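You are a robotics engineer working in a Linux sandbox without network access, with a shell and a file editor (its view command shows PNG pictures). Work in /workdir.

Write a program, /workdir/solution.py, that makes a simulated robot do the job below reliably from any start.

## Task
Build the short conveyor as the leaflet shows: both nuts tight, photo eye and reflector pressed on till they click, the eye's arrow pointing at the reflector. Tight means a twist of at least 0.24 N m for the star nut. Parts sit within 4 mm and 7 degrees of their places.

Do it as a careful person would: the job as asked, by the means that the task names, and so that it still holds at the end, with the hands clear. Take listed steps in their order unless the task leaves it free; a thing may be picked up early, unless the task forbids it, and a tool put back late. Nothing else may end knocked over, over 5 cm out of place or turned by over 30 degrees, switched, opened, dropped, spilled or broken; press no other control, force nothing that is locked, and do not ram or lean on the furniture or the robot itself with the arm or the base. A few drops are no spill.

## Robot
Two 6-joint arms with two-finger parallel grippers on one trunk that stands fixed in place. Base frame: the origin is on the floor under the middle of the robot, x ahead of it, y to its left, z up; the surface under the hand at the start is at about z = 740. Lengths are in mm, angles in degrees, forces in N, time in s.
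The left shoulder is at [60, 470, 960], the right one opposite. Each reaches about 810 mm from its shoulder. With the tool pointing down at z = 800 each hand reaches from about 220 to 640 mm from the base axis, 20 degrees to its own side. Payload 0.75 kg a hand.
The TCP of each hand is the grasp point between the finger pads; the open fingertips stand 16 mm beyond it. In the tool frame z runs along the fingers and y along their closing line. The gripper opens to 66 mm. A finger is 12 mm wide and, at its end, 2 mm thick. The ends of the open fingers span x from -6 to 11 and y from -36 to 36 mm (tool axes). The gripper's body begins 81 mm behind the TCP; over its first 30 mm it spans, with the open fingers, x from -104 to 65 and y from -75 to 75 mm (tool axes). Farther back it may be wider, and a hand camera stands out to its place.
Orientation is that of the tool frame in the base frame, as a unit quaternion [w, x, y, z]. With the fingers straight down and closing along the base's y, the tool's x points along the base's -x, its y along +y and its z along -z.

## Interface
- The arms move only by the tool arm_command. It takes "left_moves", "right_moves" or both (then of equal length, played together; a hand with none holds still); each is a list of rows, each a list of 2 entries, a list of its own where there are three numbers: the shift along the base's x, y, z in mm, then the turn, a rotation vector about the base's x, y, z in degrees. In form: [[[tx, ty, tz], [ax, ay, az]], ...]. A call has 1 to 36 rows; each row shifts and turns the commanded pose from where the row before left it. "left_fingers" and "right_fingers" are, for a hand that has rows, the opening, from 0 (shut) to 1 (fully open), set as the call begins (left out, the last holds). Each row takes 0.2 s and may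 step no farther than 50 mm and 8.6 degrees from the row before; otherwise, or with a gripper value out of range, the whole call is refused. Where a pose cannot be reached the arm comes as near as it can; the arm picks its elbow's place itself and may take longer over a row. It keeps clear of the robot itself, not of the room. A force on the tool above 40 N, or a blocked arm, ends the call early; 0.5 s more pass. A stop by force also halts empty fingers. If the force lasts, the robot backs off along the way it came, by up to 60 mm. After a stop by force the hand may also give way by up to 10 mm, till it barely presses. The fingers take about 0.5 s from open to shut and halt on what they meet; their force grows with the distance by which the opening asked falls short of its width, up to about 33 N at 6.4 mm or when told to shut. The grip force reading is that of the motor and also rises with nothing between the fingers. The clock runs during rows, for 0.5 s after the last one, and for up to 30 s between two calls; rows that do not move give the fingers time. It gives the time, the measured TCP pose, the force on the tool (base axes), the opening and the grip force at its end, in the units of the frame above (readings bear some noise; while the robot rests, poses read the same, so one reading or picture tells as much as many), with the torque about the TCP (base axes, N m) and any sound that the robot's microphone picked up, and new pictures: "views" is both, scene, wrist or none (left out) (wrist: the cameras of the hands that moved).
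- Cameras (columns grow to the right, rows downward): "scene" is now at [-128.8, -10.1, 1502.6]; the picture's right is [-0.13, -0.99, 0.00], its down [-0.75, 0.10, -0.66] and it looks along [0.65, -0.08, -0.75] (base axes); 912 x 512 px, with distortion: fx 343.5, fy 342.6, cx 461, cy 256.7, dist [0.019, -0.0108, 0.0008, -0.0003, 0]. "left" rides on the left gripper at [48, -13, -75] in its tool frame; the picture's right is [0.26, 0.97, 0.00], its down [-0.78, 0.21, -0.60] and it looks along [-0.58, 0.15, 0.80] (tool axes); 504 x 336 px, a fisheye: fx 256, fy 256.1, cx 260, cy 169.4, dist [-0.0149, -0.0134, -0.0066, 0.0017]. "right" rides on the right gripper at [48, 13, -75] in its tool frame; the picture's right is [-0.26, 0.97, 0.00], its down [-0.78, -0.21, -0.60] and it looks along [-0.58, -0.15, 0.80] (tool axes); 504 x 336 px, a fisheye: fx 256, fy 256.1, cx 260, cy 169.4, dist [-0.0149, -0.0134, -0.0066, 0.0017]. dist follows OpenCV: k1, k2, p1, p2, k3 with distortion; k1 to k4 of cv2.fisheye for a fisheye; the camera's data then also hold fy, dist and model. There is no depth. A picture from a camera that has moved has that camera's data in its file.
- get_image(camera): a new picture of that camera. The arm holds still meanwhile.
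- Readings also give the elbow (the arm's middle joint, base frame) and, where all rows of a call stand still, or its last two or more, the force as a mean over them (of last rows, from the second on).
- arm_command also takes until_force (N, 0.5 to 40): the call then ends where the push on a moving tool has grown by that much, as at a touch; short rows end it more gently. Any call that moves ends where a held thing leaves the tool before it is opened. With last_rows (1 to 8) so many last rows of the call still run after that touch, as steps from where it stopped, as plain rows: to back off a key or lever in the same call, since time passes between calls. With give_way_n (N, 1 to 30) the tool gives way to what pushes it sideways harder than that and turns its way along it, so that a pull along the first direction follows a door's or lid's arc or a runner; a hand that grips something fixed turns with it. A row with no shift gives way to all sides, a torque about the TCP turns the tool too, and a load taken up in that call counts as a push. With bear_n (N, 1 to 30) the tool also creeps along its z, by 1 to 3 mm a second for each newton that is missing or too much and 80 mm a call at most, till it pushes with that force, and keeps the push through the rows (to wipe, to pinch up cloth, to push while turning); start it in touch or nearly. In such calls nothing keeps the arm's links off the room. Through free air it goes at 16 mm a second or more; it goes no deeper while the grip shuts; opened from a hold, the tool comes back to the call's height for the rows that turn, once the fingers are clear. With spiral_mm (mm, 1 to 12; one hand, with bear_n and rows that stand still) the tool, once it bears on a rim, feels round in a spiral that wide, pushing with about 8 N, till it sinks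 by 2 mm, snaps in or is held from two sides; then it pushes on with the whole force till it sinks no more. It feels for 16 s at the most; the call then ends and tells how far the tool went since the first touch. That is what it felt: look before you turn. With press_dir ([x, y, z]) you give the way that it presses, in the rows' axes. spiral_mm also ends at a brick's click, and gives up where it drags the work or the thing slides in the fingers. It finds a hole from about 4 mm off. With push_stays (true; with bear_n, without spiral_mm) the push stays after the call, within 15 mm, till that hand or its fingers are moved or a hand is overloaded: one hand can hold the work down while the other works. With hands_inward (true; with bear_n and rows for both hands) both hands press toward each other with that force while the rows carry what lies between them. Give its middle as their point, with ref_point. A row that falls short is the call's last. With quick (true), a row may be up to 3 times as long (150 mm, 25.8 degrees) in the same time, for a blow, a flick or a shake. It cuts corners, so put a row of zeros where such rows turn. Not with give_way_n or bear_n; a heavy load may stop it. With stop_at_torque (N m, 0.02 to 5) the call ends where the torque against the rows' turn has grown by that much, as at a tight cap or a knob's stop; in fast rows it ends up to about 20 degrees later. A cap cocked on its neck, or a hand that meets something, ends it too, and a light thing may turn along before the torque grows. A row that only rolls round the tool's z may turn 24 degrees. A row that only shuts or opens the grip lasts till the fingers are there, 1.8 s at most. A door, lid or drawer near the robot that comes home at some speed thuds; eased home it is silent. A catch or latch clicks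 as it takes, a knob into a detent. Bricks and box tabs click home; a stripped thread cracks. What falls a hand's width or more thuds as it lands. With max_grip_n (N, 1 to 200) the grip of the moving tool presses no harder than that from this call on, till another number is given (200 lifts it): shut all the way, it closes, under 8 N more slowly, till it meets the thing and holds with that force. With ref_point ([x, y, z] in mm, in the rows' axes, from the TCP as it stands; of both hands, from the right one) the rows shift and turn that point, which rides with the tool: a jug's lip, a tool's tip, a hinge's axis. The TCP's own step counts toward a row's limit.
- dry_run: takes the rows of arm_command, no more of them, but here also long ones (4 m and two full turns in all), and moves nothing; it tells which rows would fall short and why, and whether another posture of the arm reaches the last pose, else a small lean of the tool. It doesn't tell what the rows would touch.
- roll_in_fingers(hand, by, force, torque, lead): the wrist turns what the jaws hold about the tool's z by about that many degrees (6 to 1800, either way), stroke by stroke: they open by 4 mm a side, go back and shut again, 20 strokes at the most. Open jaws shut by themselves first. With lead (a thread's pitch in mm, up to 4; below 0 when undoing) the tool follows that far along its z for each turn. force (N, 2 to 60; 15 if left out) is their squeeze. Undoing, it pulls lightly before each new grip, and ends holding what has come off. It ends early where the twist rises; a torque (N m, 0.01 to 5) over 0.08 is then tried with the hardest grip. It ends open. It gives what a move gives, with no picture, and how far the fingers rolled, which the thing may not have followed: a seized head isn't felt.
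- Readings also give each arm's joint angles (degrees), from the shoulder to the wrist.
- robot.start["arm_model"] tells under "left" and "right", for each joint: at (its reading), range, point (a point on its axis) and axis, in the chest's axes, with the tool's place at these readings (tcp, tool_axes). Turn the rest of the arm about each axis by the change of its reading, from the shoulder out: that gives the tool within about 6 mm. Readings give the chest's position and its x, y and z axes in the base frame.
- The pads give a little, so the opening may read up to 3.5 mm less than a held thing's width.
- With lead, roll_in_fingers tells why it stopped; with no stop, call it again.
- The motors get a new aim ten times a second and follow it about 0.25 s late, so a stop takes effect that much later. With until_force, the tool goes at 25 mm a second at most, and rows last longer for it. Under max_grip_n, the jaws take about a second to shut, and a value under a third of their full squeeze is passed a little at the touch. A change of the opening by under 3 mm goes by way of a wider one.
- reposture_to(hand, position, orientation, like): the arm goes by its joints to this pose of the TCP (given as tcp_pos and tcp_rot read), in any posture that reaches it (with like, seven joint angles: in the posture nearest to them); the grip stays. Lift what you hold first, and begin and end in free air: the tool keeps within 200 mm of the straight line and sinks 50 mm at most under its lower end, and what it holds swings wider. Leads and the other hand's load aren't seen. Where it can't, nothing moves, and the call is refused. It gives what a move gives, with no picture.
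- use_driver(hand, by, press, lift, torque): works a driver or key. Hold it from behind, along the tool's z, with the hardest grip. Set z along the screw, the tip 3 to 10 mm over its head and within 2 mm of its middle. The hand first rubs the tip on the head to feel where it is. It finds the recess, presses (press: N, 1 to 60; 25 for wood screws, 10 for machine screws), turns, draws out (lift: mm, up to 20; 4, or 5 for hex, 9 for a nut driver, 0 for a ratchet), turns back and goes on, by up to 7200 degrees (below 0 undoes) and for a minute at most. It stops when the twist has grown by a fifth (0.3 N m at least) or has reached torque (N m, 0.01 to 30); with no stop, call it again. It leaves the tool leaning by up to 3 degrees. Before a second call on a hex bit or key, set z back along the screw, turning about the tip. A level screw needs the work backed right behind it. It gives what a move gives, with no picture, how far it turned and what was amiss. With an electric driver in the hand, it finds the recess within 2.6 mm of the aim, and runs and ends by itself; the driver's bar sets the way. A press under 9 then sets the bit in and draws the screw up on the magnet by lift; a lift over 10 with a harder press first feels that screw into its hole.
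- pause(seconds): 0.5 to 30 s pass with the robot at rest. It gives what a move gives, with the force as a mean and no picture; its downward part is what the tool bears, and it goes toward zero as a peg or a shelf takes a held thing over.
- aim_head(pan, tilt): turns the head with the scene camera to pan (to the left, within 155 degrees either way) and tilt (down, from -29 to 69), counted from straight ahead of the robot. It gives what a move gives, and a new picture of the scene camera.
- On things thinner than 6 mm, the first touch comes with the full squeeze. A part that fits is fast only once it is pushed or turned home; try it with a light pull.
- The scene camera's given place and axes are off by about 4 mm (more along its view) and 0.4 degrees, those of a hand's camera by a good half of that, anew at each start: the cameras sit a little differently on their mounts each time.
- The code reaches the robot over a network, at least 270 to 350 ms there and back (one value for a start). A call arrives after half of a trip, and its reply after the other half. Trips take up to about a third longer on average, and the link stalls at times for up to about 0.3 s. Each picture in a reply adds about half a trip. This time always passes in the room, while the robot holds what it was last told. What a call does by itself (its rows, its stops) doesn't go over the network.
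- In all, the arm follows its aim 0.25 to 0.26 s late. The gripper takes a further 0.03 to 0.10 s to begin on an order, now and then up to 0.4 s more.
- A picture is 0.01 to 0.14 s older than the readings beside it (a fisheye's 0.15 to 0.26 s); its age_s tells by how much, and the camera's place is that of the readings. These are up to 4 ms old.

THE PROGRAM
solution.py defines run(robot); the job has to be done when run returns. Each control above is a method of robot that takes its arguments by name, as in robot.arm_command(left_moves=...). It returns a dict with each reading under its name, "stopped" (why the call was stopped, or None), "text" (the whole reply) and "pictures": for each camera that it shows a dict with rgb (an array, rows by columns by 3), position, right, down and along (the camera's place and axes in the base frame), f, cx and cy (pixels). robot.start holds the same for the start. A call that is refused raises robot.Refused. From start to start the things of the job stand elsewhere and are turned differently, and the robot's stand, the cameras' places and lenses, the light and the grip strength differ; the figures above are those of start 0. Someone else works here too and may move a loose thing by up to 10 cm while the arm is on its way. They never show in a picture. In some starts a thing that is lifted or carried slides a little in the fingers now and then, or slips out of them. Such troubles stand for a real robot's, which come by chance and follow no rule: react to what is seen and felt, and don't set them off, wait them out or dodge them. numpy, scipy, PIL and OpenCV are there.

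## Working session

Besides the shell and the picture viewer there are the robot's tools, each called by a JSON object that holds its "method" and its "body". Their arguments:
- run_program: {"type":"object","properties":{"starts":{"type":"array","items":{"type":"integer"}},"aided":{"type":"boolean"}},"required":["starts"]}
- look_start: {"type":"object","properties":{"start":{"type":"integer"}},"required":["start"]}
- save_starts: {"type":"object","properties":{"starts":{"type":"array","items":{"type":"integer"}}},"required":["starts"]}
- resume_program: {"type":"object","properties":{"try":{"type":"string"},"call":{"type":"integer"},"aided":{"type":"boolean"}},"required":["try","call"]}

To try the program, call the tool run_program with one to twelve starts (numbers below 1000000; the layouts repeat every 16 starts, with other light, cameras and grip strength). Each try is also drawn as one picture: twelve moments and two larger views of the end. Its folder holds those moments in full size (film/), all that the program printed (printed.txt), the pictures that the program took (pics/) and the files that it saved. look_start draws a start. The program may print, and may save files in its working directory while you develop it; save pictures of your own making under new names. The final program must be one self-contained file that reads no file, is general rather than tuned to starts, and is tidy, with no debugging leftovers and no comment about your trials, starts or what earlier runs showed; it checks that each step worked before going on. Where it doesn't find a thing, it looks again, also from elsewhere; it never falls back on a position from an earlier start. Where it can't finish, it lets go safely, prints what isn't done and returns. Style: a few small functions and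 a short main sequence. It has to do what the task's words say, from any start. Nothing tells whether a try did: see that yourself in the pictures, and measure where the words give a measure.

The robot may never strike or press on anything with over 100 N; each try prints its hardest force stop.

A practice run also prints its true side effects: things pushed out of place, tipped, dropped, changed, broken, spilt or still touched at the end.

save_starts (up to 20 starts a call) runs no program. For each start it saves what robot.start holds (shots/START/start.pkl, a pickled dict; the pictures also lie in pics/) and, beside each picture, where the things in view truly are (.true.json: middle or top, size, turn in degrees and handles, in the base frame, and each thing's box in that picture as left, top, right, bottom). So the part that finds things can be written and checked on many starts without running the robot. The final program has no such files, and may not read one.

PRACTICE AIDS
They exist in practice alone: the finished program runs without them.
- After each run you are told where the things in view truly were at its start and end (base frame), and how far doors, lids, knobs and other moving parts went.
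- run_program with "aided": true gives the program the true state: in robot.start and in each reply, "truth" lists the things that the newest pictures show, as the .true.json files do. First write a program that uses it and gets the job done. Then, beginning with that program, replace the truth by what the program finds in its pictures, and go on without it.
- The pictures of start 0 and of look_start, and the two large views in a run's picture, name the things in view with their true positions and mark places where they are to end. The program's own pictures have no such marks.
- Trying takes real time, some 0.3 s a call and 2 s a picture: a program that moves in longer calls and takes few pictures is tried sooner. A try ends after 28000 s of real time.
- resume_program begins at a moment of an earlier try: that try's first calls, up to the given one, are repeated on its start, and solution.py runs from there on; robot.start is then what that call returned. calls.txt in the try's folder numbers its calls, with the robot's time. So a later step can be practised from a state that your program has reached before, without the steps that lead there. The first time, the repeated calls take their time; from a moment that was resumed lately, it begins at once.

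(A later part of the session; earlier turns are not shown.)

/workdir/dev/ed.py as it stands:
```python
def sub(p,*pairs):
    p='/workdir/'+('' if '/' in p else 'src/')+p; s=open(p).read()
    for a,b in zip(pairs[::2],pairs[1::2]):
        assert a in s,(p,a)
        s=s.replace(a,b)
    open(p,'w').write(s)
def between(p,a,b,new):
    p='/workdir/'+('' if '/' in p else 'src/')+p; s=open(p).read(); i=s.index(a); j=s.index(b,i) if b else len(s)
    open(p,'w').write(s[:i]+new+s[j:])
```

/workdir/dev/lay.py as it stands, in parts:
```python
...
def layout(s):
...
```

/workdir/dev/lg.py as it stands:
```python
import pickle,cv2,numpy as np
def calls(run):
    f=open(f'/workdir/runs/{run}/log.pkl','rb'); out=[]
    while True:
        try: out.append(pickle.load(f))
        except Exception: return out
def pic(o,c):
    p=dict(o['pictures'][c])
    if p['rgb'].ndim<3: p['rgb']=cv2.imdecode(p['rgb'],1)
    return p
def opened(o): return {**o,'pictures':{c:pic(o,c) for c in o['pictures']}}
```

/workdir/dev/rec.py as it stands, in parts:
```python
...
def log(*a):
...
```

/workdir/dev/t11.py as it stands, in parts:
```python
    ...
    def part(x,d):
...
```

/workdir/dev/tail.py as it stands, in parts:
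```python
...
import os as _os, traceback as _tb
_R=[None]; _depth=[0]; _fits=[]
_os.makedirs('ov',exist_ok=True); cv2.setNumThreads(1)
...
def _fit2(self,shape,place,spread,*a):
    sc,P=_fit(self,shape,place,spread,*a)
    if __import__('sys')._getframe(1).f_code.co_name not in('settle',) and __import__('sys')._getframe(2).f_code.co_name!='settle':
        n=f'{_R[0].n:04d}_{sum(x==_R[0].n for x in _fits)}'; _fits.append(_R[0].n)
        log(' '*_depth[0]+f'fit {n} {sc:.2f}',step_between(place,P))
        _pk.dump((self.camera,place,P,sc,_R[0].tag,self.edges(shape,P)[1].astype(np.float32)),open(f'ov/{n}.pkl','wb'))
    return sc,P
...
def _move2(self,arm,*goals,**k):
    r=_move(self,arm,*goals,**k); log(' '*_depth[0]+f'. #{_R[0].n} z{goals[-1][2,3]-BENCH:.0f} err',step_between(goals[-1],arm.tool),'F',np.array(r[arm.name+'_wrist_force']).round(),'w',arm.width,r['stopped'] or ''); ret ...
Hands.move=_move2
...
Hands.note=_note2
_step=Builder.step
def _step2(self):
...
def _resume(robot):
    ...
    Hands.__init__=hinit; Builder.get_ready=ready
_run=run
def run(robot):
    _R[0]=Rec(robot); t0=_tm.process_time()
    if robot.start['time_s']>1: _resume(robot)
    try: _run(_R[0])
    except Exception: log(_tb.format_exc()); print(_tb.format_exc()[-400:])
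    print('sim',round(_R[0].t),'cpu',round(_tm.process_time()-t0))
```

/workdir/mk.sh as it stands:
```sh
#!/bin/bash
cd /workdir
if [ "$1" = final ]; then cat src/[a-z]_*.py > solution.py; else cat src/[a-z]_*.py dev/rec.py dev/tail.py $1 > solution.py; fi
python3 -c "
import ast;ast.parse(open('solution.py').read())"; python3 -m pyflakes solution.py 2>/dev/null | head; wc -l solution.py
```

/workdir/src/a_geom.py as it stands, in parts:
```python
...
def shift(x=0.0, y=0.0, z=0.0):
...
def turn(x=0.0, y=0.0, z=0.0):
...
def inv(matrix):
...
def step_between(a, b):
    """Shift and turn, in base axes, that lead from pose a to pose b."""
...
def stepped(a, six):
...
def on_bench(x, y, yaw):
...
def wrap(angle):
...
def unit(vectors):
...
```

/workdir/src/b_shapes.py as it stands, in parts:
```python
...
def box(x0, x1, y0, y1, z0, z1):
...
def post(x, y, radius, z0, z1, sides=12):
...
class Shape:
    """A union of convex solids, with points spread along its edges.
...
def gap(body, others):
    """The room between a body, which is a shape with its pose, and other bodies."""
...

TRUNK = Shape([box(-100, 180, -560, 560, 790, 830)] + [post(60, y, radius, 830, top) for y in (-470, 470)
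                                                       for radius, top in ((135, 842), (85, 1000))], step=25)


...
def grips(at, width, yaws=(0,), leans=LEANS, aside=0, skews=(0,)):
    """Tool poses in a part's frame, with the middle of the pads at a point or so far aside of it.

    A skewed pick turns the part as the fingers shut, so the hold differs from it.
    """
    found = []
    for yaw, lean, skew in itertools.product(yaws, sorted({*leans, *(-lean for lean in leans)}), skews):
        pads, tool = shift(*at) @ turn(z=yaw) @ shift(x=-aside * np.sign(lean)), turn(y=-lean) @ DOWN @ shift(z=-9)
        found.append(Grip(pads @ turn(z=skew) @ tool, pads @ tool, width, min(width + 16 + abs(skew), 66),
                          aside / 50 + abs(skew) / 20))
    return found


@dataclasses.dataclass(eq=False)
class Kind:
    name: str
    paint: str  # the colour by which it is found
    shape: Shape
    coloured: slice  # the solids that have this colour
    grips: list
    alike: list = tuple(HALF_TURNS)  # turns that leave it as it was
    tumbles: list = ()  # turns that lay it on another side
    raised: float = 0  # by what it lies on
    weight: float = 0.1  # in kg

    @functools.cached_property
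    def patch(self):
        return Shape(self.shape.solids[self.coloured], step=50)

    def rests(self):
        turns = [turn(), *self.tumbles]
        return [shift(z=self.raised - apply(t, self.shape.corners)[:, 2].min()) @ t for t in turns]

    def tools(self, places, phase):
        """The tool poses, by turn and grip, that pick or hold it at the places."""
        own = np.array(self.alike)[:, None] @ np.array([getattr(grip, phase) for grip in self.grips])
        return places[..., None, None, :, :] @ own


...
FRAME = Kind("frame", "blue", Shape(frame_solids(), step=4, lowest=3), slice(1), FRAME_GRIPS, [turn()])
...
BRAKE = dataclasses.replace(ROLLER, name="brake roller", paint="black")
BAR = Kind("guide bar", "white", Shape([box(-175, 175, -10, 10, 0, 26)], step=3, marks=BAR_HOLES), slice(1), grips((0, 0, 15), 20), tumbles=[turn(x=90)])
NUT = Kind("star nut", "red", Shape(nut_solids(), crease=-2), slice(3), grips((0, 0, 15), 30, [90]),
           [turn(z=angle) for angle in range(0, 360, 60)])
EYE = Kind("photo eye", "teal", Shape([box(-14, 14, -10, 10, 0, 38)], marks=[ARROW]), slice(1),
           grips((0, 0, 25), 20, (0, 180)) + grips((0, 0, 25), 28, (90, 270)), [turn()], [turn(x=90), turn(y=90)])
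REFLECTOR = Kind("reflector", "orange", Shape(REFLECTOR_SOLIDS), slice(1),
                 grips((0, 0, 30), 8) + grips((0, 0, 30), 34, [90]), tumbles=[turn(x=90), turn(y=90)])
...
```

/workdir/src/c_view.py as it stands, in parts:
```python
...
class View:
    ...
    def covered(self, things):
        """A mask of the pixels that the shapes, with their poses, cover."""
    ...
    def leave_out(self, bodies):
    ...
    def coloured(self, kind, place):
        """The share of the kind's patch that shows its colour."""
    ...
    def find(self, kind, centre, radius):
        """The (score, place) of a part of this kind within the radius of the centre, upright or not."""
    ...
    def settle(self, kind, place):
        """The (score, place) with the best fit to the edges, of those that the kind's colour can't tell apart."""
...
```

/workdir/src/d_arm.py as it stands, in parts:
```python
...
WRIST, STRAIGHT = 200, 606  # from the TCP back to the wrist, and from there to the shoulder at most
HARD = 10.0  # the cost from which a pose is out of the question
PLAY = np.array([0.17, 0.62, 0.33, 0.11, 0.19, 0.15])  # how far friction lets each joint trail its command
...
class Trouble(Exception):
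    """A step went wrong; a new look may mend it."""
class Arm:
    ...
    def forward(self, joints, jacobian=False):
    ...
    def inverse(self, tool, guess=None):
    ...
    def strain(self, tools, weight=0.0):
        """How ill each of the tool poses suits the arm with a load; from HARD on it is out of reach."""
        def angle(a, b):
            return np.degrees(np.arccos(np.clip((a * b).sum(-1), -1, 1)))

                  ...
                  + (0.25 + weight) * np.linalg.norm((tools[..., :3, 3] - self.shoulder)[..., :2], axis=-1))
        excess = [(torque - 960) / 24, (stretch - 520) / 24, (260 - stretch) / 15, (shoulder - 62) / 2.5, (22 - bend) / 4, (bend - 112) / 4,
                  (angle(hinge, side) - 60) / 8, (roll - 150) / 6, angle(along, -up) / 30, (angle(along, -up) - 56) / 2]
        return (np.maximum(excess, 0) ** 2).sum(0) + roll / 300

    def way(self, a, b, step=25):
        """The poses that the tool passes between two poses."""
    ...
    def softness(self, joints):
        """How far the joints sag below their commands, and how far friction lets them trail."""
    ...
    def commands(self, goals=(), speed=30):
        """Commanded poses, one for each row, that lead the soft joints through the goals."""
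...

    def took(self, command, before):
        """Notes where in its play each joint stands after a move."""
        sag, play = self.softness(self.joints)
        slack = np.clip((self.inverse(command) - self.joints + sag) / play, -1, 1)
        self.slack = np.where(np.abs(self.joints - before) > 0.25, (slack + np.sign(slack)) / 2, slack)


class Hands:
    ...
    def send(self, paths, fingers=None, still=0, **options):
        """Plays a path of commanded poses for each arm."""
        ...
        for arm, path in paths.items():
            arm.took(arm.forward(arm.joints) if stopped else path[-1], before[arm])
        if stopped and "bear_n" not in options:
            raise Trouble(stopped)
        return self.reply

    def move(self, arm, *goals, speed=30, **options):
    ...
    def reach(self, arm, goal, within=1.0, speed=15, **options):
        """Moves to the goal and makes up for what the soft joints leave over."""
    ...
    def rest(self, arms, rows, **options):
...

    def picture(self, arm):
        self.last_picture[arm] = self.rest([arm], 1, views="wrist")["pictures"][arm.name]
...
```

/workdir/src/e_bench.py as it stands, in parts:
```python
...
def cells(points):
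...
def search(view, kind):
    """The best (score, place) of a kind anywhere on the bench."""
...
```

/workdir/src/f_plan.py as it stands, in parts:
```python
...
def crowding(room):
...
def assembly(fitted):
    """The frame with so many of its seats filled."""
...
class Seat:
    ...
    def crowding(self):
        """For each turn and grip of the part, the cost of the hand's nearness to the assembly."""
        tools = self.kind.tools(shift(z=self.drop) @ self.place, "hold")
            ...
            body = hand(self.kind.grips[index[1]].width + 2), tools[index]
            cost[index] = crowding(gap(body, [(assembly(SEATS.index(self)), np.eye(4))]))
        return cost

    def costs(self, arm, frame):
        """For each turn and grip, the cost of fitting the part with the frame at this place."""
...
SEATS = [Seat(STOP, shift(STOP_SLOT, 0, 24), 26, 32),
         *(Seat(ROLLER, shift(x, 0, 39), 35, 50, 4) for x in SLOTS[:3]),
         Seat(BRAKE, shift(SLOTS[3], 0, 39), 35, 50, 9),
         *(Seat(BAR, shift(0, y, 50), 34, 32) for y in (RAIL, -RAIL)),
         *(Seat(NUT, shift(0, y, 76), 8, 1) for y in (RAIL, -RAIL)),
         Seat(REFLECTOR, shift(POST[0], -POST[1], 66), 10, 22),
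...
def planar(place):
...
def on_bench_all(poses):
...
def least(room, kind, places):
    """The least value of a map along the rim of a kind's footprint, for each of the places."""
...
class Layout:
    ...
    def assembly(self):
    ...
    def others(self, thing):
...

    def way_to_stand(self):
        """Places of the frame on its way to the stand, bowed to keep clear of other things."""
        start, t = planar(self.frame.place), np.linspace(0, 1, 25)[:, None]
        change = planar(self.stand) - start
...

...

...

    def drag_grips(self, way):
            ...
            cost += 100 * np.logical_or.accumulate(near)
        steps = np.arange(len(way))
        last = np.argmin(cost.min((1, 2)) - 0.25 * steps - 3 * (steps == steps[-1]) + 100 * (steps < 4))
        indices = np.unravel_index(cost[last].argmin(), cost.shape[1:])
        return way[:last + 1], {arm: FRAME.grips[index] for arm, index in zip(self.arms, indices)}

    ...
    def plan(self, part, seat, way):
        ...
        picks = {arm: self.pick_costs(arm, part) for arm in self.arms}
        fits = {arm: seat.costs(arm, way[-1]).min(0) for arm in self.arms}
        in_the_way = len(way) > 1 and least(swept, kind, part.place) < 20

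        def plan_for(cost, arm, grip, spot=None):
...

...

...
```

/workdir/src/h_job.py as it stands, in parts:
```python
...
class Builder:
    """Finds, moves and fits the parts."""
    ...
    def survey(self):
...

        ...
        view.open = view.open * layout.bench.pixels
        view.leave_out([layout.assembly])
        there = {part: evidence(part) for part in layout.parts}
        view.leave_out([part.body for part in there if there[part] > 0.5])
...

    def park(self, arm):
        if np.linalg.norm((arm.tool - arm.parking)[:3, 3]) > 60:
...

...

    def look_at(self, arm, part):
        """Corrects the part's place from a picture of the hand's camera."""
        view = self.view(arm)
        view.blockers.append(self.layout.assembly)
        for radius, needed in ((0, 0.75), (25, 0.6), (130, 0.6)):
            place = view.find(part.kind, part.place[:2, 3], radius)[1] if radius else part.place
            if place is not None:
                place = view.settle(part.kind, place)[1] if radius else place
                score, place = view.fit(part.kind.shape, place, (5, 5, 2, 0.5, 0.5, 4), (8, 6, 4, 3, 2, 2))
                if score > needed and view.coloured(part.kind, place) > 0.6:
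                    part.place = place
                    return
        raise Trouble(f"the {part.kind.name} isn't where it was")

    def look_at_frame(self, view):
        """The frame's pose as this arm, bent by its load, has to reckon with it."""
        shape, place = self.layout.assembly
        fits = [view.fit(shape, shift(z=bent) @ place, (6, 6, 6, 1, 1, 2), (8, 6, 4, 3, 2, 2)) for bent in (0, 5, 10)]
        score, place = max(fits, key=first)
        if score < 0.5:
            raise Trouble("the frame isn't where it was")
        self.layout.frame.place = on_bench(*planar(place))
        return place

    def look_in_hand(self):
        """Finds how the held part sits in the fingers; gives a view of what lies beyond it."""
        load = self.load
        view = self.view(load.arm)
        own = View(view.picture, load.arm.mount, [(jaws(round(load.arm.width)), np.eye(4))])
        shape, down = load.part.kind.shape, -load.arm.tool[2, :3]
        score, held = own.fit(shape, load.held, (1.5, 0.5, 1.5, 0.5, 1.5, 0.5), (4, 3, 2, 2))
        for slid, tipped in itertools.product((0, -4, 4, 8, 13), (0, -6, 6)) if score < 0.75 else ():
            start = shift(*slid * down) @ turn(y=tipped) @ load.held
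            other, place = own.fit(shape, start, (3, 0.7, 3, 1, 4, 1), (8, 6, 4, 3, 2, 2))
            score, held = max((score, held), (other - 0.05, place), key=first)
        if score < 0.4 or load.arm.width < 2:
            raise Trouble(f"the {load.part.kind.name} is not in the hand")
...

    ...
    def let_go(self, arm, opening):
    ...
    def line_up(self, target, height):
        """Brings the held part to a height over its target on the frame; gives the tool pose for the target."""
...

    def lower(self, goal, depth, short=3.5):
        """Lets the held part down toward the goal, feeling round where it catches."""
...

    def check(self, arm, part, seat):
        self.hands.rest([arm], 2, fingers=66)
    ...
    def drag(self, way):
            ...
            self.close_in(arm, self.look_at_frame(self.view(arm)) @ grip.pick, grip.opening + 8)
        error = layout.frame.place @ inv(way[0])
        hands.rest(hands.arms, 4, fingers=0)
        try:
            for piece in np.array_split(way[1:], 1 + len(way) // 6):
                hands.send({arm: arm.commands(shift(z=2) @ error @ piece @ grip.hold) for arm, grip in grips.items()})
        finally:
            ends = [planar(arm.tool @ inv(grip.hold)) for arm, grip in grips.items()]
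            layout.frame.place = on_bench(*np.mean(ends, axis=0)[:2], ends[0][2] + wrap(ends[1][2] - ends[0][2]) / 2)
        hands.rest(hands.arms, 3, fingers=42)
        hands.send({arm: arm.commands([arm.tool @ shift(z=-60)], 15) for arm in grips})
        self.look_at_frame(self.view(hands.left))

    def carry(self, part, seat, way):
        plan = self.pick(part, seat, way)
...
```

```bash
cd /workdir && python3 - <<'E'
import sys; sys.path.insert(0,'/workdir/dev')
from lg import *
C=calls('012_start1')
for n in (144,145,146,147,148,149,166,167,168,169,170,171):
    kw=C[n][3]; o=C[n][4]; print(n,*[f"{np.array(kw[h+'_moves']).sum(0).round().ravel()[[0,1,2,5]]} {np.round(o[h+'_tcp_pos'])} {np.round(o[h+'_wrist_force'])} {o[h+'_moment'][2]}" for h in('left','right')],[(t['centre'],t['yaw']) for t in o['truth'] if 'frame' in t['name']])
E
```

```text
144 [0. 0. 0. 0.] [432. 145. 783.] [-2.  1.  4.] 0.04 [0. 0. 0. 0.] [ 325. -132.  787.] [-1. -1.  7.] 0.04 [([416.0, 33.0, 782.0], -146.0)]
145 [ 5. -5.  9. -4.] [430. 144. 784.] [-18.  14.  -5.] 0.2 [-18.  12.  18.  -4.] [ 308. -126.  787.] [ 13.  14. -13.] 0.26 [([408.0, 34.0, 782.0], -149.0)]
146 [ 2. -4.  3. -5.] [432. 140. 785.] [-19.  15.  -5.] 0.25 [-21.   6.   3.  -5.] [ 286. -119.  789.] [ 11.  16. -16.] 0.2 [([399.0, 31.0, 783.0], -154.0)]
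147 [ 2. -3.  1. -4.] [432. 135. 785.] [-19.  15.  -4.] 0.25 [-17.   7.   1.  -4.] [ 270. -113.  790.] [ 10.  15. -15.] 0.13 [([392.0, 29.0, 784.0], -158.0)]
148 [ 0. -6.  2. -4.] [433. 131. 785.] [-20.  16.  -4.] 0.33 [-17.   8.   1.  -4.] [ 254. -105.  790.] [ 10.  15. -13.] 0.18 [([386.0, 28.0, 784.0], -162.0)]
149 [ 1. -4.  2. -3.] [433. 126. 786.] [-20.  16.  -5.] 0.26 [-14.   6.   1.  -3.] [240. -99. 792.] [  9.  11. -15.] 0.22 [([380.0, 26.0, 784.0], -166.0)]
166 [0. 0. 0. 0.] [430. 126. 782.] [-6.  7.  4.] 0.01 [0. 0. 0. 0.] [239. -99. 784.] [-2. -4.  5.] 0.02 [([379.0, 26.0, 780.0], -166.0)]
167 [ 9. -1. 26. -1.] [430. 126. 782.] [ 12. -14. -13.] 0.09 [-2.  8.  9. -1.] [237. -96. 787.] [ -4. -11.  -1.] 0.11 [([378.0, 27.0, 781.0], -166.0)]
168 [ 3.  3.  6. -1.] [431. 129. 783.] [ 12. -17. -17.] 0.2 [-4.  4.  2. -1.] [235. -91. 789.] [-3. -9. -3.] 0.24 [([377.0, 30.0, 782.0], -167.0)]
169 [ 4.  0.  6. -1.] [432. 130. 783.] [  9. -16. -18.] 0.31 [-5.  3. -1. -1.] [233. -87. 789.] [ 0. -9. -3.] 0.28 [([377.0, 33.0, 783.0], -168.0)]
170 [ 3. -0.  5. -1.] [433. 130. 784.] [ 10. -17. -20.] 0.37 [-5.  2. -0. -1.] [230. -83. 791.] [ 2. -6. -3.] 0.19 [([376.0, 33.0, 783.0], -169.0)]
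171 [ 1.  1.  4. -1.] [432. 130. 784.] [-2.  2. -3.] -0.06 [-4.  3. -1. -1.] [226. -80. 790.] [ 0. -0. -4.] -0.05 [([374.0, 34.0, 783.0], -170.0)]
```

```bash
cd /workdir && cat > /tmp/e.py <<'E'
import sys; sys.path.insert(0,'/workdir/dev')
from ed import *
sub('b_shapes.py','aside / 50 + abs(skew) / 20))','aside / 50 + abs(skew) / 20 + max(-lean, 0) / 15))')
sub('d_arm.py','''        excess = [(torque - 960) / 24, (stretch - 520) / 24, (260 - stretch) / 15, (shoulder - 62) / 2.5, (22 - bend) / 4, (bend - 112) / 4,
                  (angle(hinge, side) - 60) / 8, (roll - 150) / 6, angle(along, -up) / 30, (angle(along, -up) - 56) / 2]
''','''        corners = HAND_CORNERS @ np.swapaxes(tools[..., :3, :3], -1, -2) + tools[..., None, :3, 3]
        off_trunk = np.maximum(corners[..., 0] - TRUNK_FRONT, corners[..., 2] - TRUNK_TOP).min(-1)
        excess = [(torque - 960) / 24, (stretch - 520) / 24, (260 - stretch) / 15, (shoulder - 62) / 2.5,
                  (22 - bend) / 4, (bend - 112) / 4, (angle(hinge, side) - 60) / 8, (roll - 150) / 6,
                  angle(along, -up) / 30, (angle(along, -up) - 56) / 2, (28 - off_trunk) / 5]
''',
'''HARD = 10.0''','''HAND_CORNERS = np.vstack([box(-104, 65, -28, 28, -81, -81), box(-35, 35, -75, 75, -81, -81),
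                          box(58, 58, -26, 26, -69, -69)])[::2]
HARD = 10.0''',
'''    def took(self, command, before):
        """Notes where in its play each joint stands after a move."""
        sag, play = self.softness(self.joints)
        slack = np.clip((self.inverse(command) - self.joints + sag) / play, -1, 1)
        self.slack = np.where(np.abs(self.joints - before) > 0.25, (slack + np.sign(slack)) / 2, slack)
''','''    def took(self, command, before, stopped):
        """Notes where in its play each joint stands after a move; a stop sets the command to where the tool is."""
        sag, play = self.softness(self.joints)
        slack = np.clip((wrap(self.inverse(command) - self.joints) + sag) / play, -1, 1)
        slack = np.where(np.abs(self.joints - before) > 0.25, (slack + np.sign(slack)) / 2, slack)
        self.slack = sag / play if stopped else slack
''',
'''            arm.took(arm.forward(arm.joints) if stopped else path[-1], before[arm])
        if stopped and "bear_n" not in options:
            raise Trouble(stopped)
''','''            arm.took(path[-1], before[arm], stopped)
        if stopped and ("left the tool" in stopped or not {"bear_n", "until_force", "stop_at_torque"} & set(options)):
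            raise Trouble(stopped)
''',
'''    def picture(self, arm):''','''    def press(self, arm, force, *goals, **options):
        """Bears down, then takes the push off again; gives the reply to the pressing."""
        reply = self.send({arm: arm.commands(goals)}, still=4, bear_n=force, press_dir=[0, 0, -1], **options)
        if not reply["stopped"]:
            self.send({arm: [shift(z=rise) @ arm.commands()[0] for rise in (0, 4, 8, 12)]}, until_force=0.5)
        return reply

    def picture(self, arm):''')
sub('b_shapes.py','''TRUNK = Shape([box(-100, 180, -560, 560, 790, 830)] + [post(60, y, radius, 830, top) for y in (-470, 470)
                                                       for radius, top in ((135, 842), (85, 1000))], step=25)
''','''TRUNK_FRONT, TRUNK_TOP = 180, 830
SHOULDERS = [post(60, y, radius, TRUNK_TOP, top) for y in (-470, 470) for radius, top in ((135, 842), (85, 1000))]
TRUNK = Shape([box(-100, TRUNK_FRONT, -560, 560, 790, TRUNK_TOP), *SHOULDERS], step=25)
''')
# planner
between('f_plan.py','    @functools.cached_property\n    def stand','    def way_to_stand','''    def stand_costs(self, places):
        """For each of these places of the frame, the cost of filling its empty seats there."""
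        overhang = -least(self.bench.inside, FRAME, places)
        cost = 1.5 * (overhang > 18) + overhang.clip(0) / 40 + (overhang - 75).clip(0) ** 2 / 50
        cost += 60 / least(self.cradle, FRAME, places).clip(1, None)
        for seat in SEATS[self.fitted:]:
            arms = self.arms
            if seat.kind.raised:
                arms = [min(arms, key=lambda arm: self.cradle[cells(arm.shoulder)])]
            cost += np.min([seat.costs(arm, places).min((-2, -1)) for arm in arms], axis=0)
        return cost

    @functools.cached_property
    def stand(self):
        """The place on the bench at which the frame's seats are best within reach."""
        places = on_bench_all(itertools.product(range(375, 480, 10), range(-45, 46, 15), (170, 180, 190, 200)))
        return places[self.stand_costs(places).argmin()]

    def frame_at_stand(self):
        here, there = self.stand_costs(np.array([self.frame.place, self.stand]))
        return here < there + (HARD if self.fitted else 3.5)

''')
sub('f_plan.py','''        fits = {arm: seat.costs(arm, way[-1]).min(0) for arm in self.arms}
''','''        fits = {arm: seat.costs(arm, way[-1]).min(0) for arm in self.arms}
        fits = {arm: cost + (cost - 1).clip(0) ** 2 * (not kind.raised) for arm, cost in fits.items()}
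''',
'''            cost[index] = crowding(gap(body, [(assembly(SEATS.index(self)), np.eye(4))]))
''','''            outward = max(0, unit(-tools[index][:2, 0]) @ unit(self.place[:2, 3]) + 0.5) * (self.kind.shape.radius < 60)
            cost[index] = crowding(gap(body, [(assembly(SEATS.index(self)), np.eye(4))])) + 1.5 * outward
''',
'''"""For each turn and grip of the part, the cost of the hand's nearness to the assembly."""''',
'''"""For each turn and grip, the cost of the hand's nearness to the assembly and of looking away from it."""''')
# job
between('h_job.py','        score, held = own.fit(shape, load.held,','        if score < 0.4 or','''        score, held = own.fit(shape, load.held, (1.5, 0.5, 1.5, 0.3, 0.7, 0.3), (4, 3, 2, 2))
        for slid, tipped in itertools.product((0, 4, 8, 13), (0, -6, 6)) if score < 0.7 else ():
            start = shift(*slid * down) @ turn(y=tipped) @ load.held
            other, place = own.fit(shape, start, (3, 0.7, 3, 1, 3, 1), (8, 6, 4, 3, 2, 2))
            score, held = max((score, held), (other - 0.15, place), key=first)
''')
between('h_job.py','    def lower(self','    def check(self','''    def lower(self, goal, short=3.5):
        """Lets the held part down to the goal, feeling round where it catches; tells whether it got there."""
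        def left_over():
            return arm.tool[2, 3] - goal[2, 3]

        arm, goal, catches = self.load.arm, goal.copy(), 0
        while catches < 5:
            height = max(left_over() - 7, 0)
            self.hands.move(arm, shift(z=height) @ goal, speed=5)
            if left_over() < short and height == 0:
                return True
            if left_over() > height + short:
                before, catches = left_over(), catches + 1
                if catches % 2:
                    self.hands.press(arm, 8, spiral_mm=4)
                else:
                    self.hands.press(arm, 8, *(stepped(arm.tool, (0, 0, 0, 0, 0, yaw)) for yaw in (1, 2, 0, -1, -2, 0)))
                if left_over() < before - 2:
                    goal[:2, 3] = arm.tool[:2, 3]
        return False

    def screw(self):
        """Turns the held nut down its stud, stroke by stroke, until it is tight."""
        hands, arm = self.hands, self.load.arm
        hands.press(arm, 6, spiral_mm=3)
        axis, begin, turned = arm.tool @ turn(z=-arm.joints[5]), arm.joints[5], 0

        def tool(angle):
            return axis @ shift(z=2 + PITCH * turned / 360) @ turn(z=angle)

        while turned < 360 * 9:
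            angles = np.linspace(begin, 160, 5)
            goals = [tool(angle) @ shift(z=PITCH * (angle - begin) / 360) for angle in angles[1:]]
            stopped = hands.move(arm, *goals, stop_at_torque=0.3)["stopped"]
            turned += arm.joints[5] - begin
            if stopped:
                return True
            begin = arm.joints[5] - 300
            hands.rest([arm], 2, fingers=46)
            hands.move(arm, *(tool(angle) for angle in np.linspace(160, begin, 5)[1:]))
            hands.rest([arm], 4, fingers=0)
        return False

    def fit(self, seat, grip):
        load, arm, kind = self.load, self.load.arm, seat.kind
        target = shift(z=seat.drop) @ seat.place @ kind.alike[seat.costs(arm, self.layout.frame.place)[:, grip].argmin()]
        free = seat.depth - seat.drop
        goal = self.line_up(target, free + 3)
        if kind is NUT:
            self.lower(shift(z=free - 1) @ goal)
            self.screw()
        elif kind in (EYE, REFLECTOR):
            self.lower(shift(z=4) @ goal)
            self.hands.press(arm, 20)
        else:
            self.lower(goal)
            if kind is BAR:
                self.hands.press(arm, 8)
        self.hands.rest([arm], 2, views="wrist")
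        load.part.place = arm.tool @ load.held
        self.let_go(arm, load.grip.width + (5 if kind is BRAKE else 10))
        self.check(arm, load.part, seat)

''')
sub('h_job.py','''@dataclasses.dataclass
class Load:''','''PITCH = 1.25


@dataclasses.dataclass
class Load:''')
between('h_job.py','        error = layout.frame.place @ inv(way[0])','    def carry','''        hands.rest(hands.arms, 4, fingers=0)
        holds = {arm: inv(way[0]) @ arm.tool for arm in grips}
        paths = [[arm.commands([place @ hold], 1e3)[-1] for place in way] for arm, hold in holds.items()]
        hands.send(hands.together({arm: way[1:] @ hold for arm, hold in holds.items()}), until_force=40)
        ends = [planar(arm.tool @ inv(hold)) for arm, hold in holds.items()]
        layout.frame.place = on_bench(*np.mean(ends, axis=0)[:2], ends[0][2] + wrap(ends[1][2] - ends[0][2]) / 2)
        hands.rest(hands.arms, 3, fingers=42)
        hands.send({arm: arm.commands([arm.tool @ shift(z=-60)], 15) for arm in grips})

''')
E
python3 /tmp/e.py; sed -n '/def drag/,/def carry/p' src/h_job.py
```

```text
    def drag(self, way):
        """Two hands take the frame along as much of the way as their reach allows."""
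        hands, layout = self.hands, self.layout
        way, grips = layout.drag_grips(way)
        for arm, grip in grips.items():
            self.travel(arm, way[0] @ grip.pick @ shift(z=-70), fingers=grip.opening + 8)
            self.close_in(arm, self.look_at_frame(self.view(arm)) @ grip.pick, grip.opening + 8)
        hands.rest(hands.arms, 4, fingers=0)
        holds = {arm: inv(way[0]) @ arm.tool for arm in grips}
        paths = [[arm.commands([place @ hold], 1e3)[-1] for place in way] for arm, hold in holds.items()]
        hands.send(hands.together({arm: way[1:] @ hold for arm, hold in holds.items()}), until_force=40)
        ends = [planar(arm.tool @ inv(hold)) for arm, hold in holds.items()]
        layout.frame.place = on_bench(*np.mean(ends, axis=0)[:2], ends[0][2] + wrap(ends[1][2] - ends[0][2]) / 2)
        hands.rest(hands.arms, 3, fingers=42)
        hands.send({arm: arm.commands([arm.tool @ shift(z=-60)], 15) for arm in grips})

    def carry(self, part, seat, way):
```

```bash
cd /workdir && cat > /tmp/e.py <<'E'
import sys; sys.path.insert(0,'/workdir/dev')
from ed import *
between('h_job.py','        paths = [[arm.commands([place @ hold]','    def carry','''        try:
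            for places in (way[1:], way[-1:]):
                hands.send({arm: arm.commands(places @ hold) for arm, hold in holds.items()})
        finally:
            ends = [planar(arm.tool @ inv(hold)) for arm, hold in holds.items()]
            layout.frame.place = on_bench(*np.mean(ends, axis=0)[:2], ends[0][2] + wrap(ends[1][2] - ends[0][2]) / 2)
        for arm in grips:
            hands.relax(arm)
        hands.rest(hands.arms, 3, fingers=42)
        hands.send({arm: arm.commands([arm.tool @ shift(z=-60)], 15) for arm in grips})
        self.look_at_frame(self.view(hands.left))

''')
between('d_arm.py','    def press(self','    def picture','''    def relax(self, arm):
        """Takes the push off a hand: a move that stops at once sets its command to where it stands."""
        back = unit(np.array(self.reply[arm.name + "_wrist_force"]) + (0, 0, 0.1))
        self.send({arm: [shift(*back * way) @ arm.tool for way in (0, 4, 8, 12)]}, until_force=0.5)

    def press(self, arm, force, *goals, **options):
        """Bears down for a moment; gives the reply to that."""
        reply = self.send({arm: arm.commands(goals)}, still=4, bear_n=force, press_dir=[0, 0, -1], **options)
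        if not reply["stopped"]:
            self.relax(arm)
        return reply

''')
sub('f_plan.py','np.linspace(0, 1, 25)[:, None]','np.linspace(0, 1, 60)[:, None]',
'''        steps = np.arange(len(way))
        last = np.argmin(cost.min((1, 2)) - 0.25 * steps - 3 * (steps == steps[-1]) + 100 * (steps < 4))
''','''        done = np.linspace(0, 1, len(way))
        last = np.argmin(cost.min((1, 2)) - 8 * done - 3 * (done == 1) + 100 * (done < 0.15))
''')
between('h_job.py','    def look_at(self','    def look_in_hand','''    def look_at(self, arm, part):
        """Corrects the part's place from a picture of the hand's camera."""
        view, kind = self.view(arm), part.kind
        view.blockers.append(self.layout.assembly)
        view.open = view.open * (1 - view.covered(self.layout.others(part)))

        def fit(start):
            score, place = view.fit(kind.shape, start, (5, 5, 2, 0.5, 0.5, 4), (8, 6, 4, 3, 2, 2))
            return score * (view.coloured(kind, place) > 0.6), place

        score, place = fit(part.place)
        if score < 0.75:
            starts = [shift(x, y) @ part.place for x, y in itertools.product(range(-20, 21, 10), repeat=2)]
            found = [view.find(kind, part.place[:2, 3], radius)[1] for radius in (25, 130)]
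            starts += [view.settle(kind, start)[1] for start in found if start is not None]
            score, place = max(map(fit, starts), key=first)
        if score < 0.6:
            raise Trouble(f"the {kind.name} isn't where it was")
        part.place = place

    def look_at_frame(self, view):
        """The frame's pose as this arm, bent by its load, has to reckon with it."""
        def fit(start):
            return view.fit(shape, start, (6, 6, 6, 1, 1, 2), (8, 6, 4, 3, 2, 2))

        shape, expected = self.layout.assembly
        score, place = max(fit(expected), fit(shift(z=5) @ expected), key=first)
        if score < 0.65:
            offsets = itertools.product((-9, 0, 9), (-9, 0, 9), [2], [0], [0], (-4, 0, 4))
            score, place = max((score, place), *(fit(stepped(expected, offset)) for offset in offsets), key=first)
        if score < 0.5:
            raise Trouble("the frame isn't where it was")
        self.layout.frame.place = on_bench(*planar(place))
        return place

''')
sub('h_job.py','''        view.leave_out([layout.assembly])
        there =''','''        self.find_frame(view)
        view.leave_out([layout.assembly])
        there =''',
'''    def park(self, arm):''','''    def find_frame(self, view):
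        """Follows the frame in a scene picture, if it has moved."""
        def fit(start):
            return view.fit(shape, start, (8, 8, 1, 0.3, 0.3, 4), (4, 3, 2, 2))

        shape, expected = self.layout.assembly
        score, place = fit(expected)
        if score < 0.55 and (found := search(view, FRAME)[1]) is not None:
            score, place = max((score, place), fit(view.settle(FRAME, found)[1]), key=first)
        if np.abs(step_between(expected, place) * (1, 1, 0, 0, 0, 3)).max() > 6:
            self.layout.frame.place = on_bench(*planar(place))

    def park(self, arm):''')
sub('/workdir/dev/tail.py',"not in('settle',) and __import__('sys')._getframe(2).f_code.co_name!='settle':",
"not in('settle','evidence') and __import__('sys')._getframe(2).f_code.co_name!='settle':",
"""        log(' '*_depth[0]+f'fit {n} {sc:.2f}',step_between(place,P))
""","""        if sc>=_best.get((_R[0].n,id(shape)),0): log(' '*_depth[0]+f'fit {n} {sc:.2f}',step_between(place,P)); _best[_R[0].n,id(shape)]=sc+.01
""","_R=[None];","_best={}; _R=[None];",
"""'w',arm.width,r['stopped'] or ''); return r""","""'w',arm.width,'Mz',r[arm.name+'_moment'][2],r['stopped'] or ''); return r""")
E
python3 /tmp/e.py
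cat > dev/x_nut.py <<'E'

_screw=Builder.screw
def _screw2(self):
    r=_screw(self); h=self.hands; arm=self.load.arm
    h.rest([arm],2,views='wrist')
    for k in range(14):
        h.move(arm,arm.tool@turn(z=3))
        if 'crack' in h.reply['text'] or abs(h.reply[arm.name+'_moment'][2])>2.5: break
    raise SystemExit
Builder.screw=_screw2
E
./mk.sh dev/x_nut.py; echo 012_start0 > dev/resume.txt
```

```text
1541 solution.pyTraceback (most recent call last):
  File "/tmp/e.py", line 88, in <module>
    sub('/workdir/dev/tail.py',"not in('settle',) and __import__('sys')._getframe(2).f_code.co_name!='settle':",
    ~~~^^^^^^^^^^^^^^^^^^^^^^^^^^^^^^^^^^^^^^^^^^^^^^^^^^^^^^^^^^^^^^^^^^^^^^^^^^^^^^^^^^^^^^^^^^^^^^^^^^^^^^^^^
    "not in('settle','evidence') and __import__('sys')._getframe(2).f_code.co_name!='settle':",
    ^^^^^^^^^^^^^^^^^^^^^^^^^^^^^^^^^^^^^^^^^^^^^^^^^^^^^^^^^^^^^^^^^^^^^^^^^^^^^^^^^^^^^^^^^^^
    ...<2 lines>...
    ""","_R=[None];","_best={}; _R=[None];",
    ^^^^^^^^^^^^^^^^^^^^^^^^^^^^^^^^^^^^^^^^
    """'w',arm.width,r['stopped'] or ''); return r""","""'w',arm.width,'Mz',r[arm.name+'_moment'][2],r['stopped'] or ''); return r""")
    ^^^^^^^^^^^^^^^^^^^^^^^^^^^^^^^^^^^^^^^^^^^^^^^^^^^^^^^^^^^^^^^^^^^^^^^^^^^^^^^^^^^^^^^^^^^^^^^^^^^^^^^^^^^^^^^^^^^^^^^^^^^^^^^^^^
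  File "/workdir/dev/ed.py", line 2, in sub
    p='/workdir/'+('' if '/' in p else 'src/')+p; s=open(p).read()
                                                    ~~~~^^^
FileNotFoundError: [Errno 2] No such file or directory: '/workdir//workdir/dev/tail.py'
```

{"method": "resume_program", "body": {"try": "012_start0", "call": 426, "aided": true}}

```text
start 0: the program crashed; ended at 1009 s after 0 calls; force stops 1, the hardest at 41 N; side effects: none; picture: runs/013_start0/film.png
truly, at the start (base frame, mm): conveyor frame middle [544.0, -78.0, 782.0], turned -88.0 degrees; plain roller middle [366.0, 273.0, 769.0], turned -3.0 degrees; plain roller middle [526.0, 264.0, 769.0], turned -3.0 degrees; plain roller middle [606.0, 259.0, 769.0], turned -3.0 degrees; brake roller middle [446.0, 268.0, 769.0], turned -3.0 degrees; end stop middle [562.0, -453.0, 770.0], turned 79.0 degrees; guide bar middle [297.0, -46.0, 753.0], turned -89.0 degrees; guide bar middle [349.0, -111.0, 753.0], turned 90.0 degrees; star nut middle [473.0, -308.0, 750.0], turned -145.0 degrees; star nut middle [553.0, -305.0, 750.0], turned -129.0 degrees; photo eye middle [307.0, -379.0, 759.0], turned 30.0 degrees; reflector middle [318.0, -445.0, 762.0], turned 81.0 degrees; roller cradle middle [486.0, 266.0, 746.0], turned -93.0 degrees
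truly, at the end (base frame, mm): conveyor frame middle [369.0, 37.0, 780.0], turned 180.0 degrees; plain roller middle [483.0, 35.0, 777.0], turned 0.0 degrees; plain roller middle [408.0, 35.0, 776.0], turned 180.0 degrees; plain roller middle [331.0, 37.0, 775.0], turned 180.0 degrees; brake roller middle [272.0, 28.0, 787.0], turned -136.0 degrees; end stop middle [213.0, 36.0, 790.0], turned 180.0 degrees; guide bar middle [527.0, 448.0, 753.0], turned 0.0 degrees; guide bar middle [379.0, -22.0, 818.0], turned -19.0 degrees; star nut middle [419.0, 512.0, 750.0], turned -90.0 degrees; star nut middle [553.0, -305.0, 750.0], turned -129.0 degrees; photo eye middle [307.0, -379.0, 759.0], turned 30.0 degrees; reflector middle [318.0, -445.0, 762.0], turned 81.0 degrees
no state
```

```bash
cd /workdir && cat > /tmp/e.py <<'E'
import sys; sys.path.insert(0,'/workdir/dev')
from ed import *
sub('dev/tail.py',"not in('settle',) and __import__('sys')._getframe(2).f_code.co_name!='settle':",
"not in('settle','evidence') and __import__('sys')._getframe(2).f_code.co_name!='settle':",
"""        log(' '*_depth[0]+f'fit {n} {sc:.2f}',step_between(place,P))
""","""        if sc>=_best.get((_R[0].n,id(shape)),0): log(' '*_depth[0]+f'fit {n} {sc:.2f}',step_between(place,P)); _best[_R[0].n,id(shape)]=sc+.01
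""","_R=[None];","_best={}; _R=[None];",
"""'w',arm.width,r['stopped'] or ''); return r""","""'w',arm.width,'Mz',r[arm.name+'_moment'][2],r['stopped'] or ''); return r""")
between('dev/tail.py','_step=Builder.step','_run=run','')
sub('dev/tail.py',"    if robot.start['time_s']>1: _resume(robot)\n","")
E
python3 /tmp/e.py
cat > dev/x_nut.py <<'E'

del SEATS[:5]
_screw=Builder.screw
def _screw2(self):
    r=_screw(self); h=self.hands; arm=self.load.arm
    if arm.name=='left': return r
    h.rest([arm],2,views='wrist')
    for k in range(14):
        h.move(arm,arm.tool@turn(z=3))
        if 'crack' in h.reply['text'] or abs(h.reply[arm.name+'_moment'][2])>1.5: break
    h.relax(arm)
    return r
Builder.screw=_screw2
E
./mk.sh dev/x_nut.py; cd dev; python3 t28.py 0 1 2 7 14
```

```text
1522 solution.py
0 edge 256.0 [375.  30. 180.] over 56 cradle 48 0.1 524:4.8/10 603:1.7/25 387:5.1/31 445:2.9/0 1.2 1.1 1.0 0.8 0.4 0.7 16s
1 edge 252.0 [ 375.   30. -170.] over 64 cradle 160 0.0 416:3.9/23 572:1.3/10 651:1.9/30 493:3.0/0 1.4 1.2 1.4 0.8 0.3 0.7 5s
2 edge 256.0 [375.  15. 180.] over 60 cradle 20 0.1 403:7.2/20 556:2.0/10 634:2.8/31 480:3.2/0 1.1 1.1 0.8 0.8 0.4 0.7 4s
7 edge 252.0 [ 375.   30. -170.] over 64 cradle 60 0.0 454:3.8/23 610:4.3/16 674:9.2/37 532:2.9/0 1.4 1.2 1.4 0.8 0.3 0.7 4s
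14 edge 348.0 [ 435.   45. -170.] over 100 cradle 12 0.1 478:8.9/23 637:32.1/23 698:37.2/43 556:4.4/10 2.2 1.1 8.9 0.8 0.4 0.8 3s
```

{"method": "run_program", "body": {"starts": [0,1,5], "aided": true}}

```text
start 0: the program ran to its end; ended at 1518 s after 424 calls; force stops 0; side effects: none; picture: runs/014_start0/film.png
truly, at the start (base frame, mm): conveyor frame middle [544.0, -78.0, 782.0], turned -88.0 degrees; plain roller middle [366.0, 273.0, 769.0], turned -3.0 degrees; plain roller middle [526.0, 264.0, 769.0], turned -3.0 degrees; plain roller middle [606.0, 259.0, 769.0], turned -3.0 degrees; brake roller middle [446.0, 268.0, 769.0], turned -3.0 degrees; end stop middle [562.0, -453.0, 770.0], turned 79.0 degrees; guide bar middle [297.0, -46.0, 753.0], turned -89.0 degrees; guide bar middle [349.0, -111.0, 753.0], turned 90.0 degrees; star nut middle [473.0, -308.0, 750.0], turned -145.0 degrees; star nut middle [553.0, -305.0, 750.0], turned -129.0 degrees; photo eye middle [307.0, -379.0, 759.0], turned 30.0 degrees; reflector middle [318.0, -445.0, 762.0], turned 81.0 degrees; roller cradle middle [486.0, 266.0, 746.0], turned -93.0 degrees
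truly, at the end (base frame, mm): conveyor frame middle [453.0, -54.0, 782.0], turned 176.0 degrees; plain roller middle [366.0, 273.0, 769.0], turned -3.0 degrees; plain roller middle [526.0, 264.0, 769.0], turned -3.0 degrees; plain roller middle [606.0, 259.0, 769.0], turned -3.0 degrees; brake roller middle [446.0, 268.0, 769.0], turned -3.0 degrees; end stop middle [562.0, -453.0, 770.0], turned 79.0 degrees; guide bar middle [460.0, 28.0, 803.0], turned -4.0 degrees; guide bar middle [447.0, -135.0, 803.0], turned -4.0 degrees; star nut middle [459.0, 28.0, 831.0], turned -117.0 degrees; star nut middle [448.0, -136.0, 830.0], turned -136.0 degrees; photo eye middle [307.0, -379.0, 759.0], turned 30.0 degrees; reflector middle [318.0, -445.0, 762.0], turned 81.0 degrees
Trouble: the frame isn't where it was
Trouble: the star nut isn't where it was
Trouble: the star nut isn't where it was
Trouble: the star nut isn't where it was
Not done: the star nut
Not done: the reflector
Not done: the photo eye
sim 1518 cpu 161

start 1: the program ran to its end; ended at 837 s after 307 calls; force stops 1, the hardest at 40 N; side effects: none; picture: runs/014_start1/film.png
truly, at the start (base frame, mm): conveyor frame middle [512.0, 47.0, 782.0], turned -88.0 degrees; plain roller middle [425.0, 383.0, 769.0], turned 4.0 degrees; plain roller middle [584.0, 396.0, 769.0], turned 4.0 degrees; plain roller middle [664.0, 402.0, 769.0], turned 4.0 degrees; brake roller middle [504.0, 390.0, 769.0], turned 4.0 degrees; end stop middle [653.0, -296.0, 770.0], turned 148.0 degrees; guide bar middle [302.0, 69.0, 753.0], turned -88.0 degrees; guide bar middle [351.0, 14.0, 753.0], turned -88.0 degrees; star nut middle [436.0, -217.0, 750.0], turned -5.0 degrees; star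 nut middle [525.0, -202.0, 750.0], turned -173.0 degrees; photo eye middle [304.0, -257.0, 759.0], turned -46.0 degrees; reflector middle [418.0, -281.0, 762.0], turned -67.0 degrees; roller cradle middle [544.0, 393.0, 746.0], turned -86.0 degrees
truly, at the end (base frame, mm): conveyor frame middle [410.0, 3.0, 782.0], turned 179.0 degrees; plain roller middle [425.0, 383.0, 769.0], turned 4.0 degrees; plain roller middle [584.0, 396.0, 769.0], turned 4.0 degrees; plain roller middle [664.0, 402.0, 769.0], turned 4.0 degrees; brake roller middle [504.0, 390.0, 769.0], turned 4.0 degrees; end stop middle [653.0, -296.0, 770.0], turned 148.0 degrees; guide bar middle [411.0, 85.0, 803.0], turned -1.0 degrees; guide bar middle [408.0, -80.0, 803.0], turned 179.0 degrees; star nut middle [409.0, -79.0, 831.0], turned -7.0 degrees; star nut middle [318.0, 331.0, 750.0], turned -120.0 degrees; photo eye middle [304.0, -257.0, 759.0], turned -46.0 degrees; reflector middle [316.0, 211.0, 762.0], turned 30.0 degrees; parts bin middle [875.0, -390.0, 778.0], turned -92.0 degrees; parts carton middle [887.0, -390.0, 771.0], turned -90.0 degrees; leaflet middle [818.0, 50.0, 873.0], turned -102.0 degrees
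Trouble: stopped in row 29 (right hand): the arm was blocked (hand on something outside); the commanded pose is now the measured one
 try: r=f(self,*a,**k)
           ~^^^^^^^^^^^^^
  File "solution.py", line 1251, in put_down
    self.look_in_hand()
    ~~~~~~~~~~~~~~~~~^^
  File "solution.py", line 1476, in g
    try: r=f(self,*a,**k)
           ~^^^^^^^^^^^^^
  File "solution.py", line 1211, in look_in_hand
    raise Trouble(f"the {load.part.kind.name} is not in the hand")
<run_path>.Trouble: the star nut is not in the hand

sim 837 cpu 128

start 5: the program ran to its end; ended at 1033 s after 374 calls; force stops 3, the hardest at 40 N; side effects: cv nut0 is still touched; picture: runs/014_start5/film.png
truly, at the start (base frame, mm): conveyor frame middle [544.0, 3.0, 782.0], turned -99.0 degrees; plain roller middle [402.0, 440.0, 769.0], turned -26.0 degrees; plain roller middle [546.0, 369.0, 769.0], turned -26.0 degrees; plain roller middle [618.0, 334.0, 769.0], turned -26.0 degrees; brake roller middle [474.0, 404.0, 769.0], turned -26.0 degrees; end stop middle [512.0, -344.0, 770.0], turned -41.0 degrees; guide bar middle [305.0, 191.0, 753.0], turned 87.0 degrees; guide bar middle [364.0, 34.0, 753.0], turned 92.0 degrees; star nut middle [317.0, -200.0, 750.0], turned -91.0 degrees; star nut middle [368.0, -199.0, 750.0], turned 171.0 degrees; photo eye middle [350.0, -288.0, 759.0], turned 16.0 degrees; reflector middle [386.0, -437.0, 762.0], turned -155.0 degrees; roller cradle middle [510.0, 387.0, 746.0], turned -116.0 degrees
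truly, at the end (base frame, mm): conveyor frame middle [421.0, 23.0, 782.0], turned 179.0 degrees; plain roller middle [402.0, 440.0, 769.0], turned -26.0 degrees; plain roller middle [546.0, 369.0, 769.0], turned -26.0 degrees; plain roller middle [618.0, 334.0, 769.0], turned -26.0 degrees; brake roller middle [474.0, 404.0, 769.0], turned -26.0 degrees; end stop middle [512.0, -344.0, 770.0], turned -41.0 degrees; guide bar middle [423.0, 105.0, 803.0], turned 179.0 degrees; guide bar middle [419.0, -59.0, 803.0], turned -2.0 degrees; star nut middle [423.0, 105.0, 832.0], turned -58.0 degrees; star nut middle [419.0, -58.0, 833.0], turned -74.0 degrees; photo eye middle [350.0, -288.0, 759.0], turned 16.0 degrees; reflector middle [319.0, 305.0, 762.0], turned -149.0 degrees; roller cradle middle [510.0, 387.0, 746.0], turned -116.0 degrees; leaflet middle [838.0, 133.0, 873.0], turned -82.0 degrees
Trouble: stopped in row 36 (left hand): the arm was blocked; the commanded pose is now the measured one
'][2],r['stopped'] or ''); return r
  File "solution.py", line 678, in move
    return self.send({arm: arm.commands(goals, speed)}, **options)
           ~~~~~~~~~^^^^^^^^^^^^^^^^^^^^^^^^^^^^^^^^^^^^^^^^^^^^^^
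  File "solution.py", line 674, in send
    raise Trouble(stopped)
<run_path>.Trouble: stopped in row 5 (left hand): the held thing left the tool; the commanded pose is now the measured one

sim 1033 cpu 141
```

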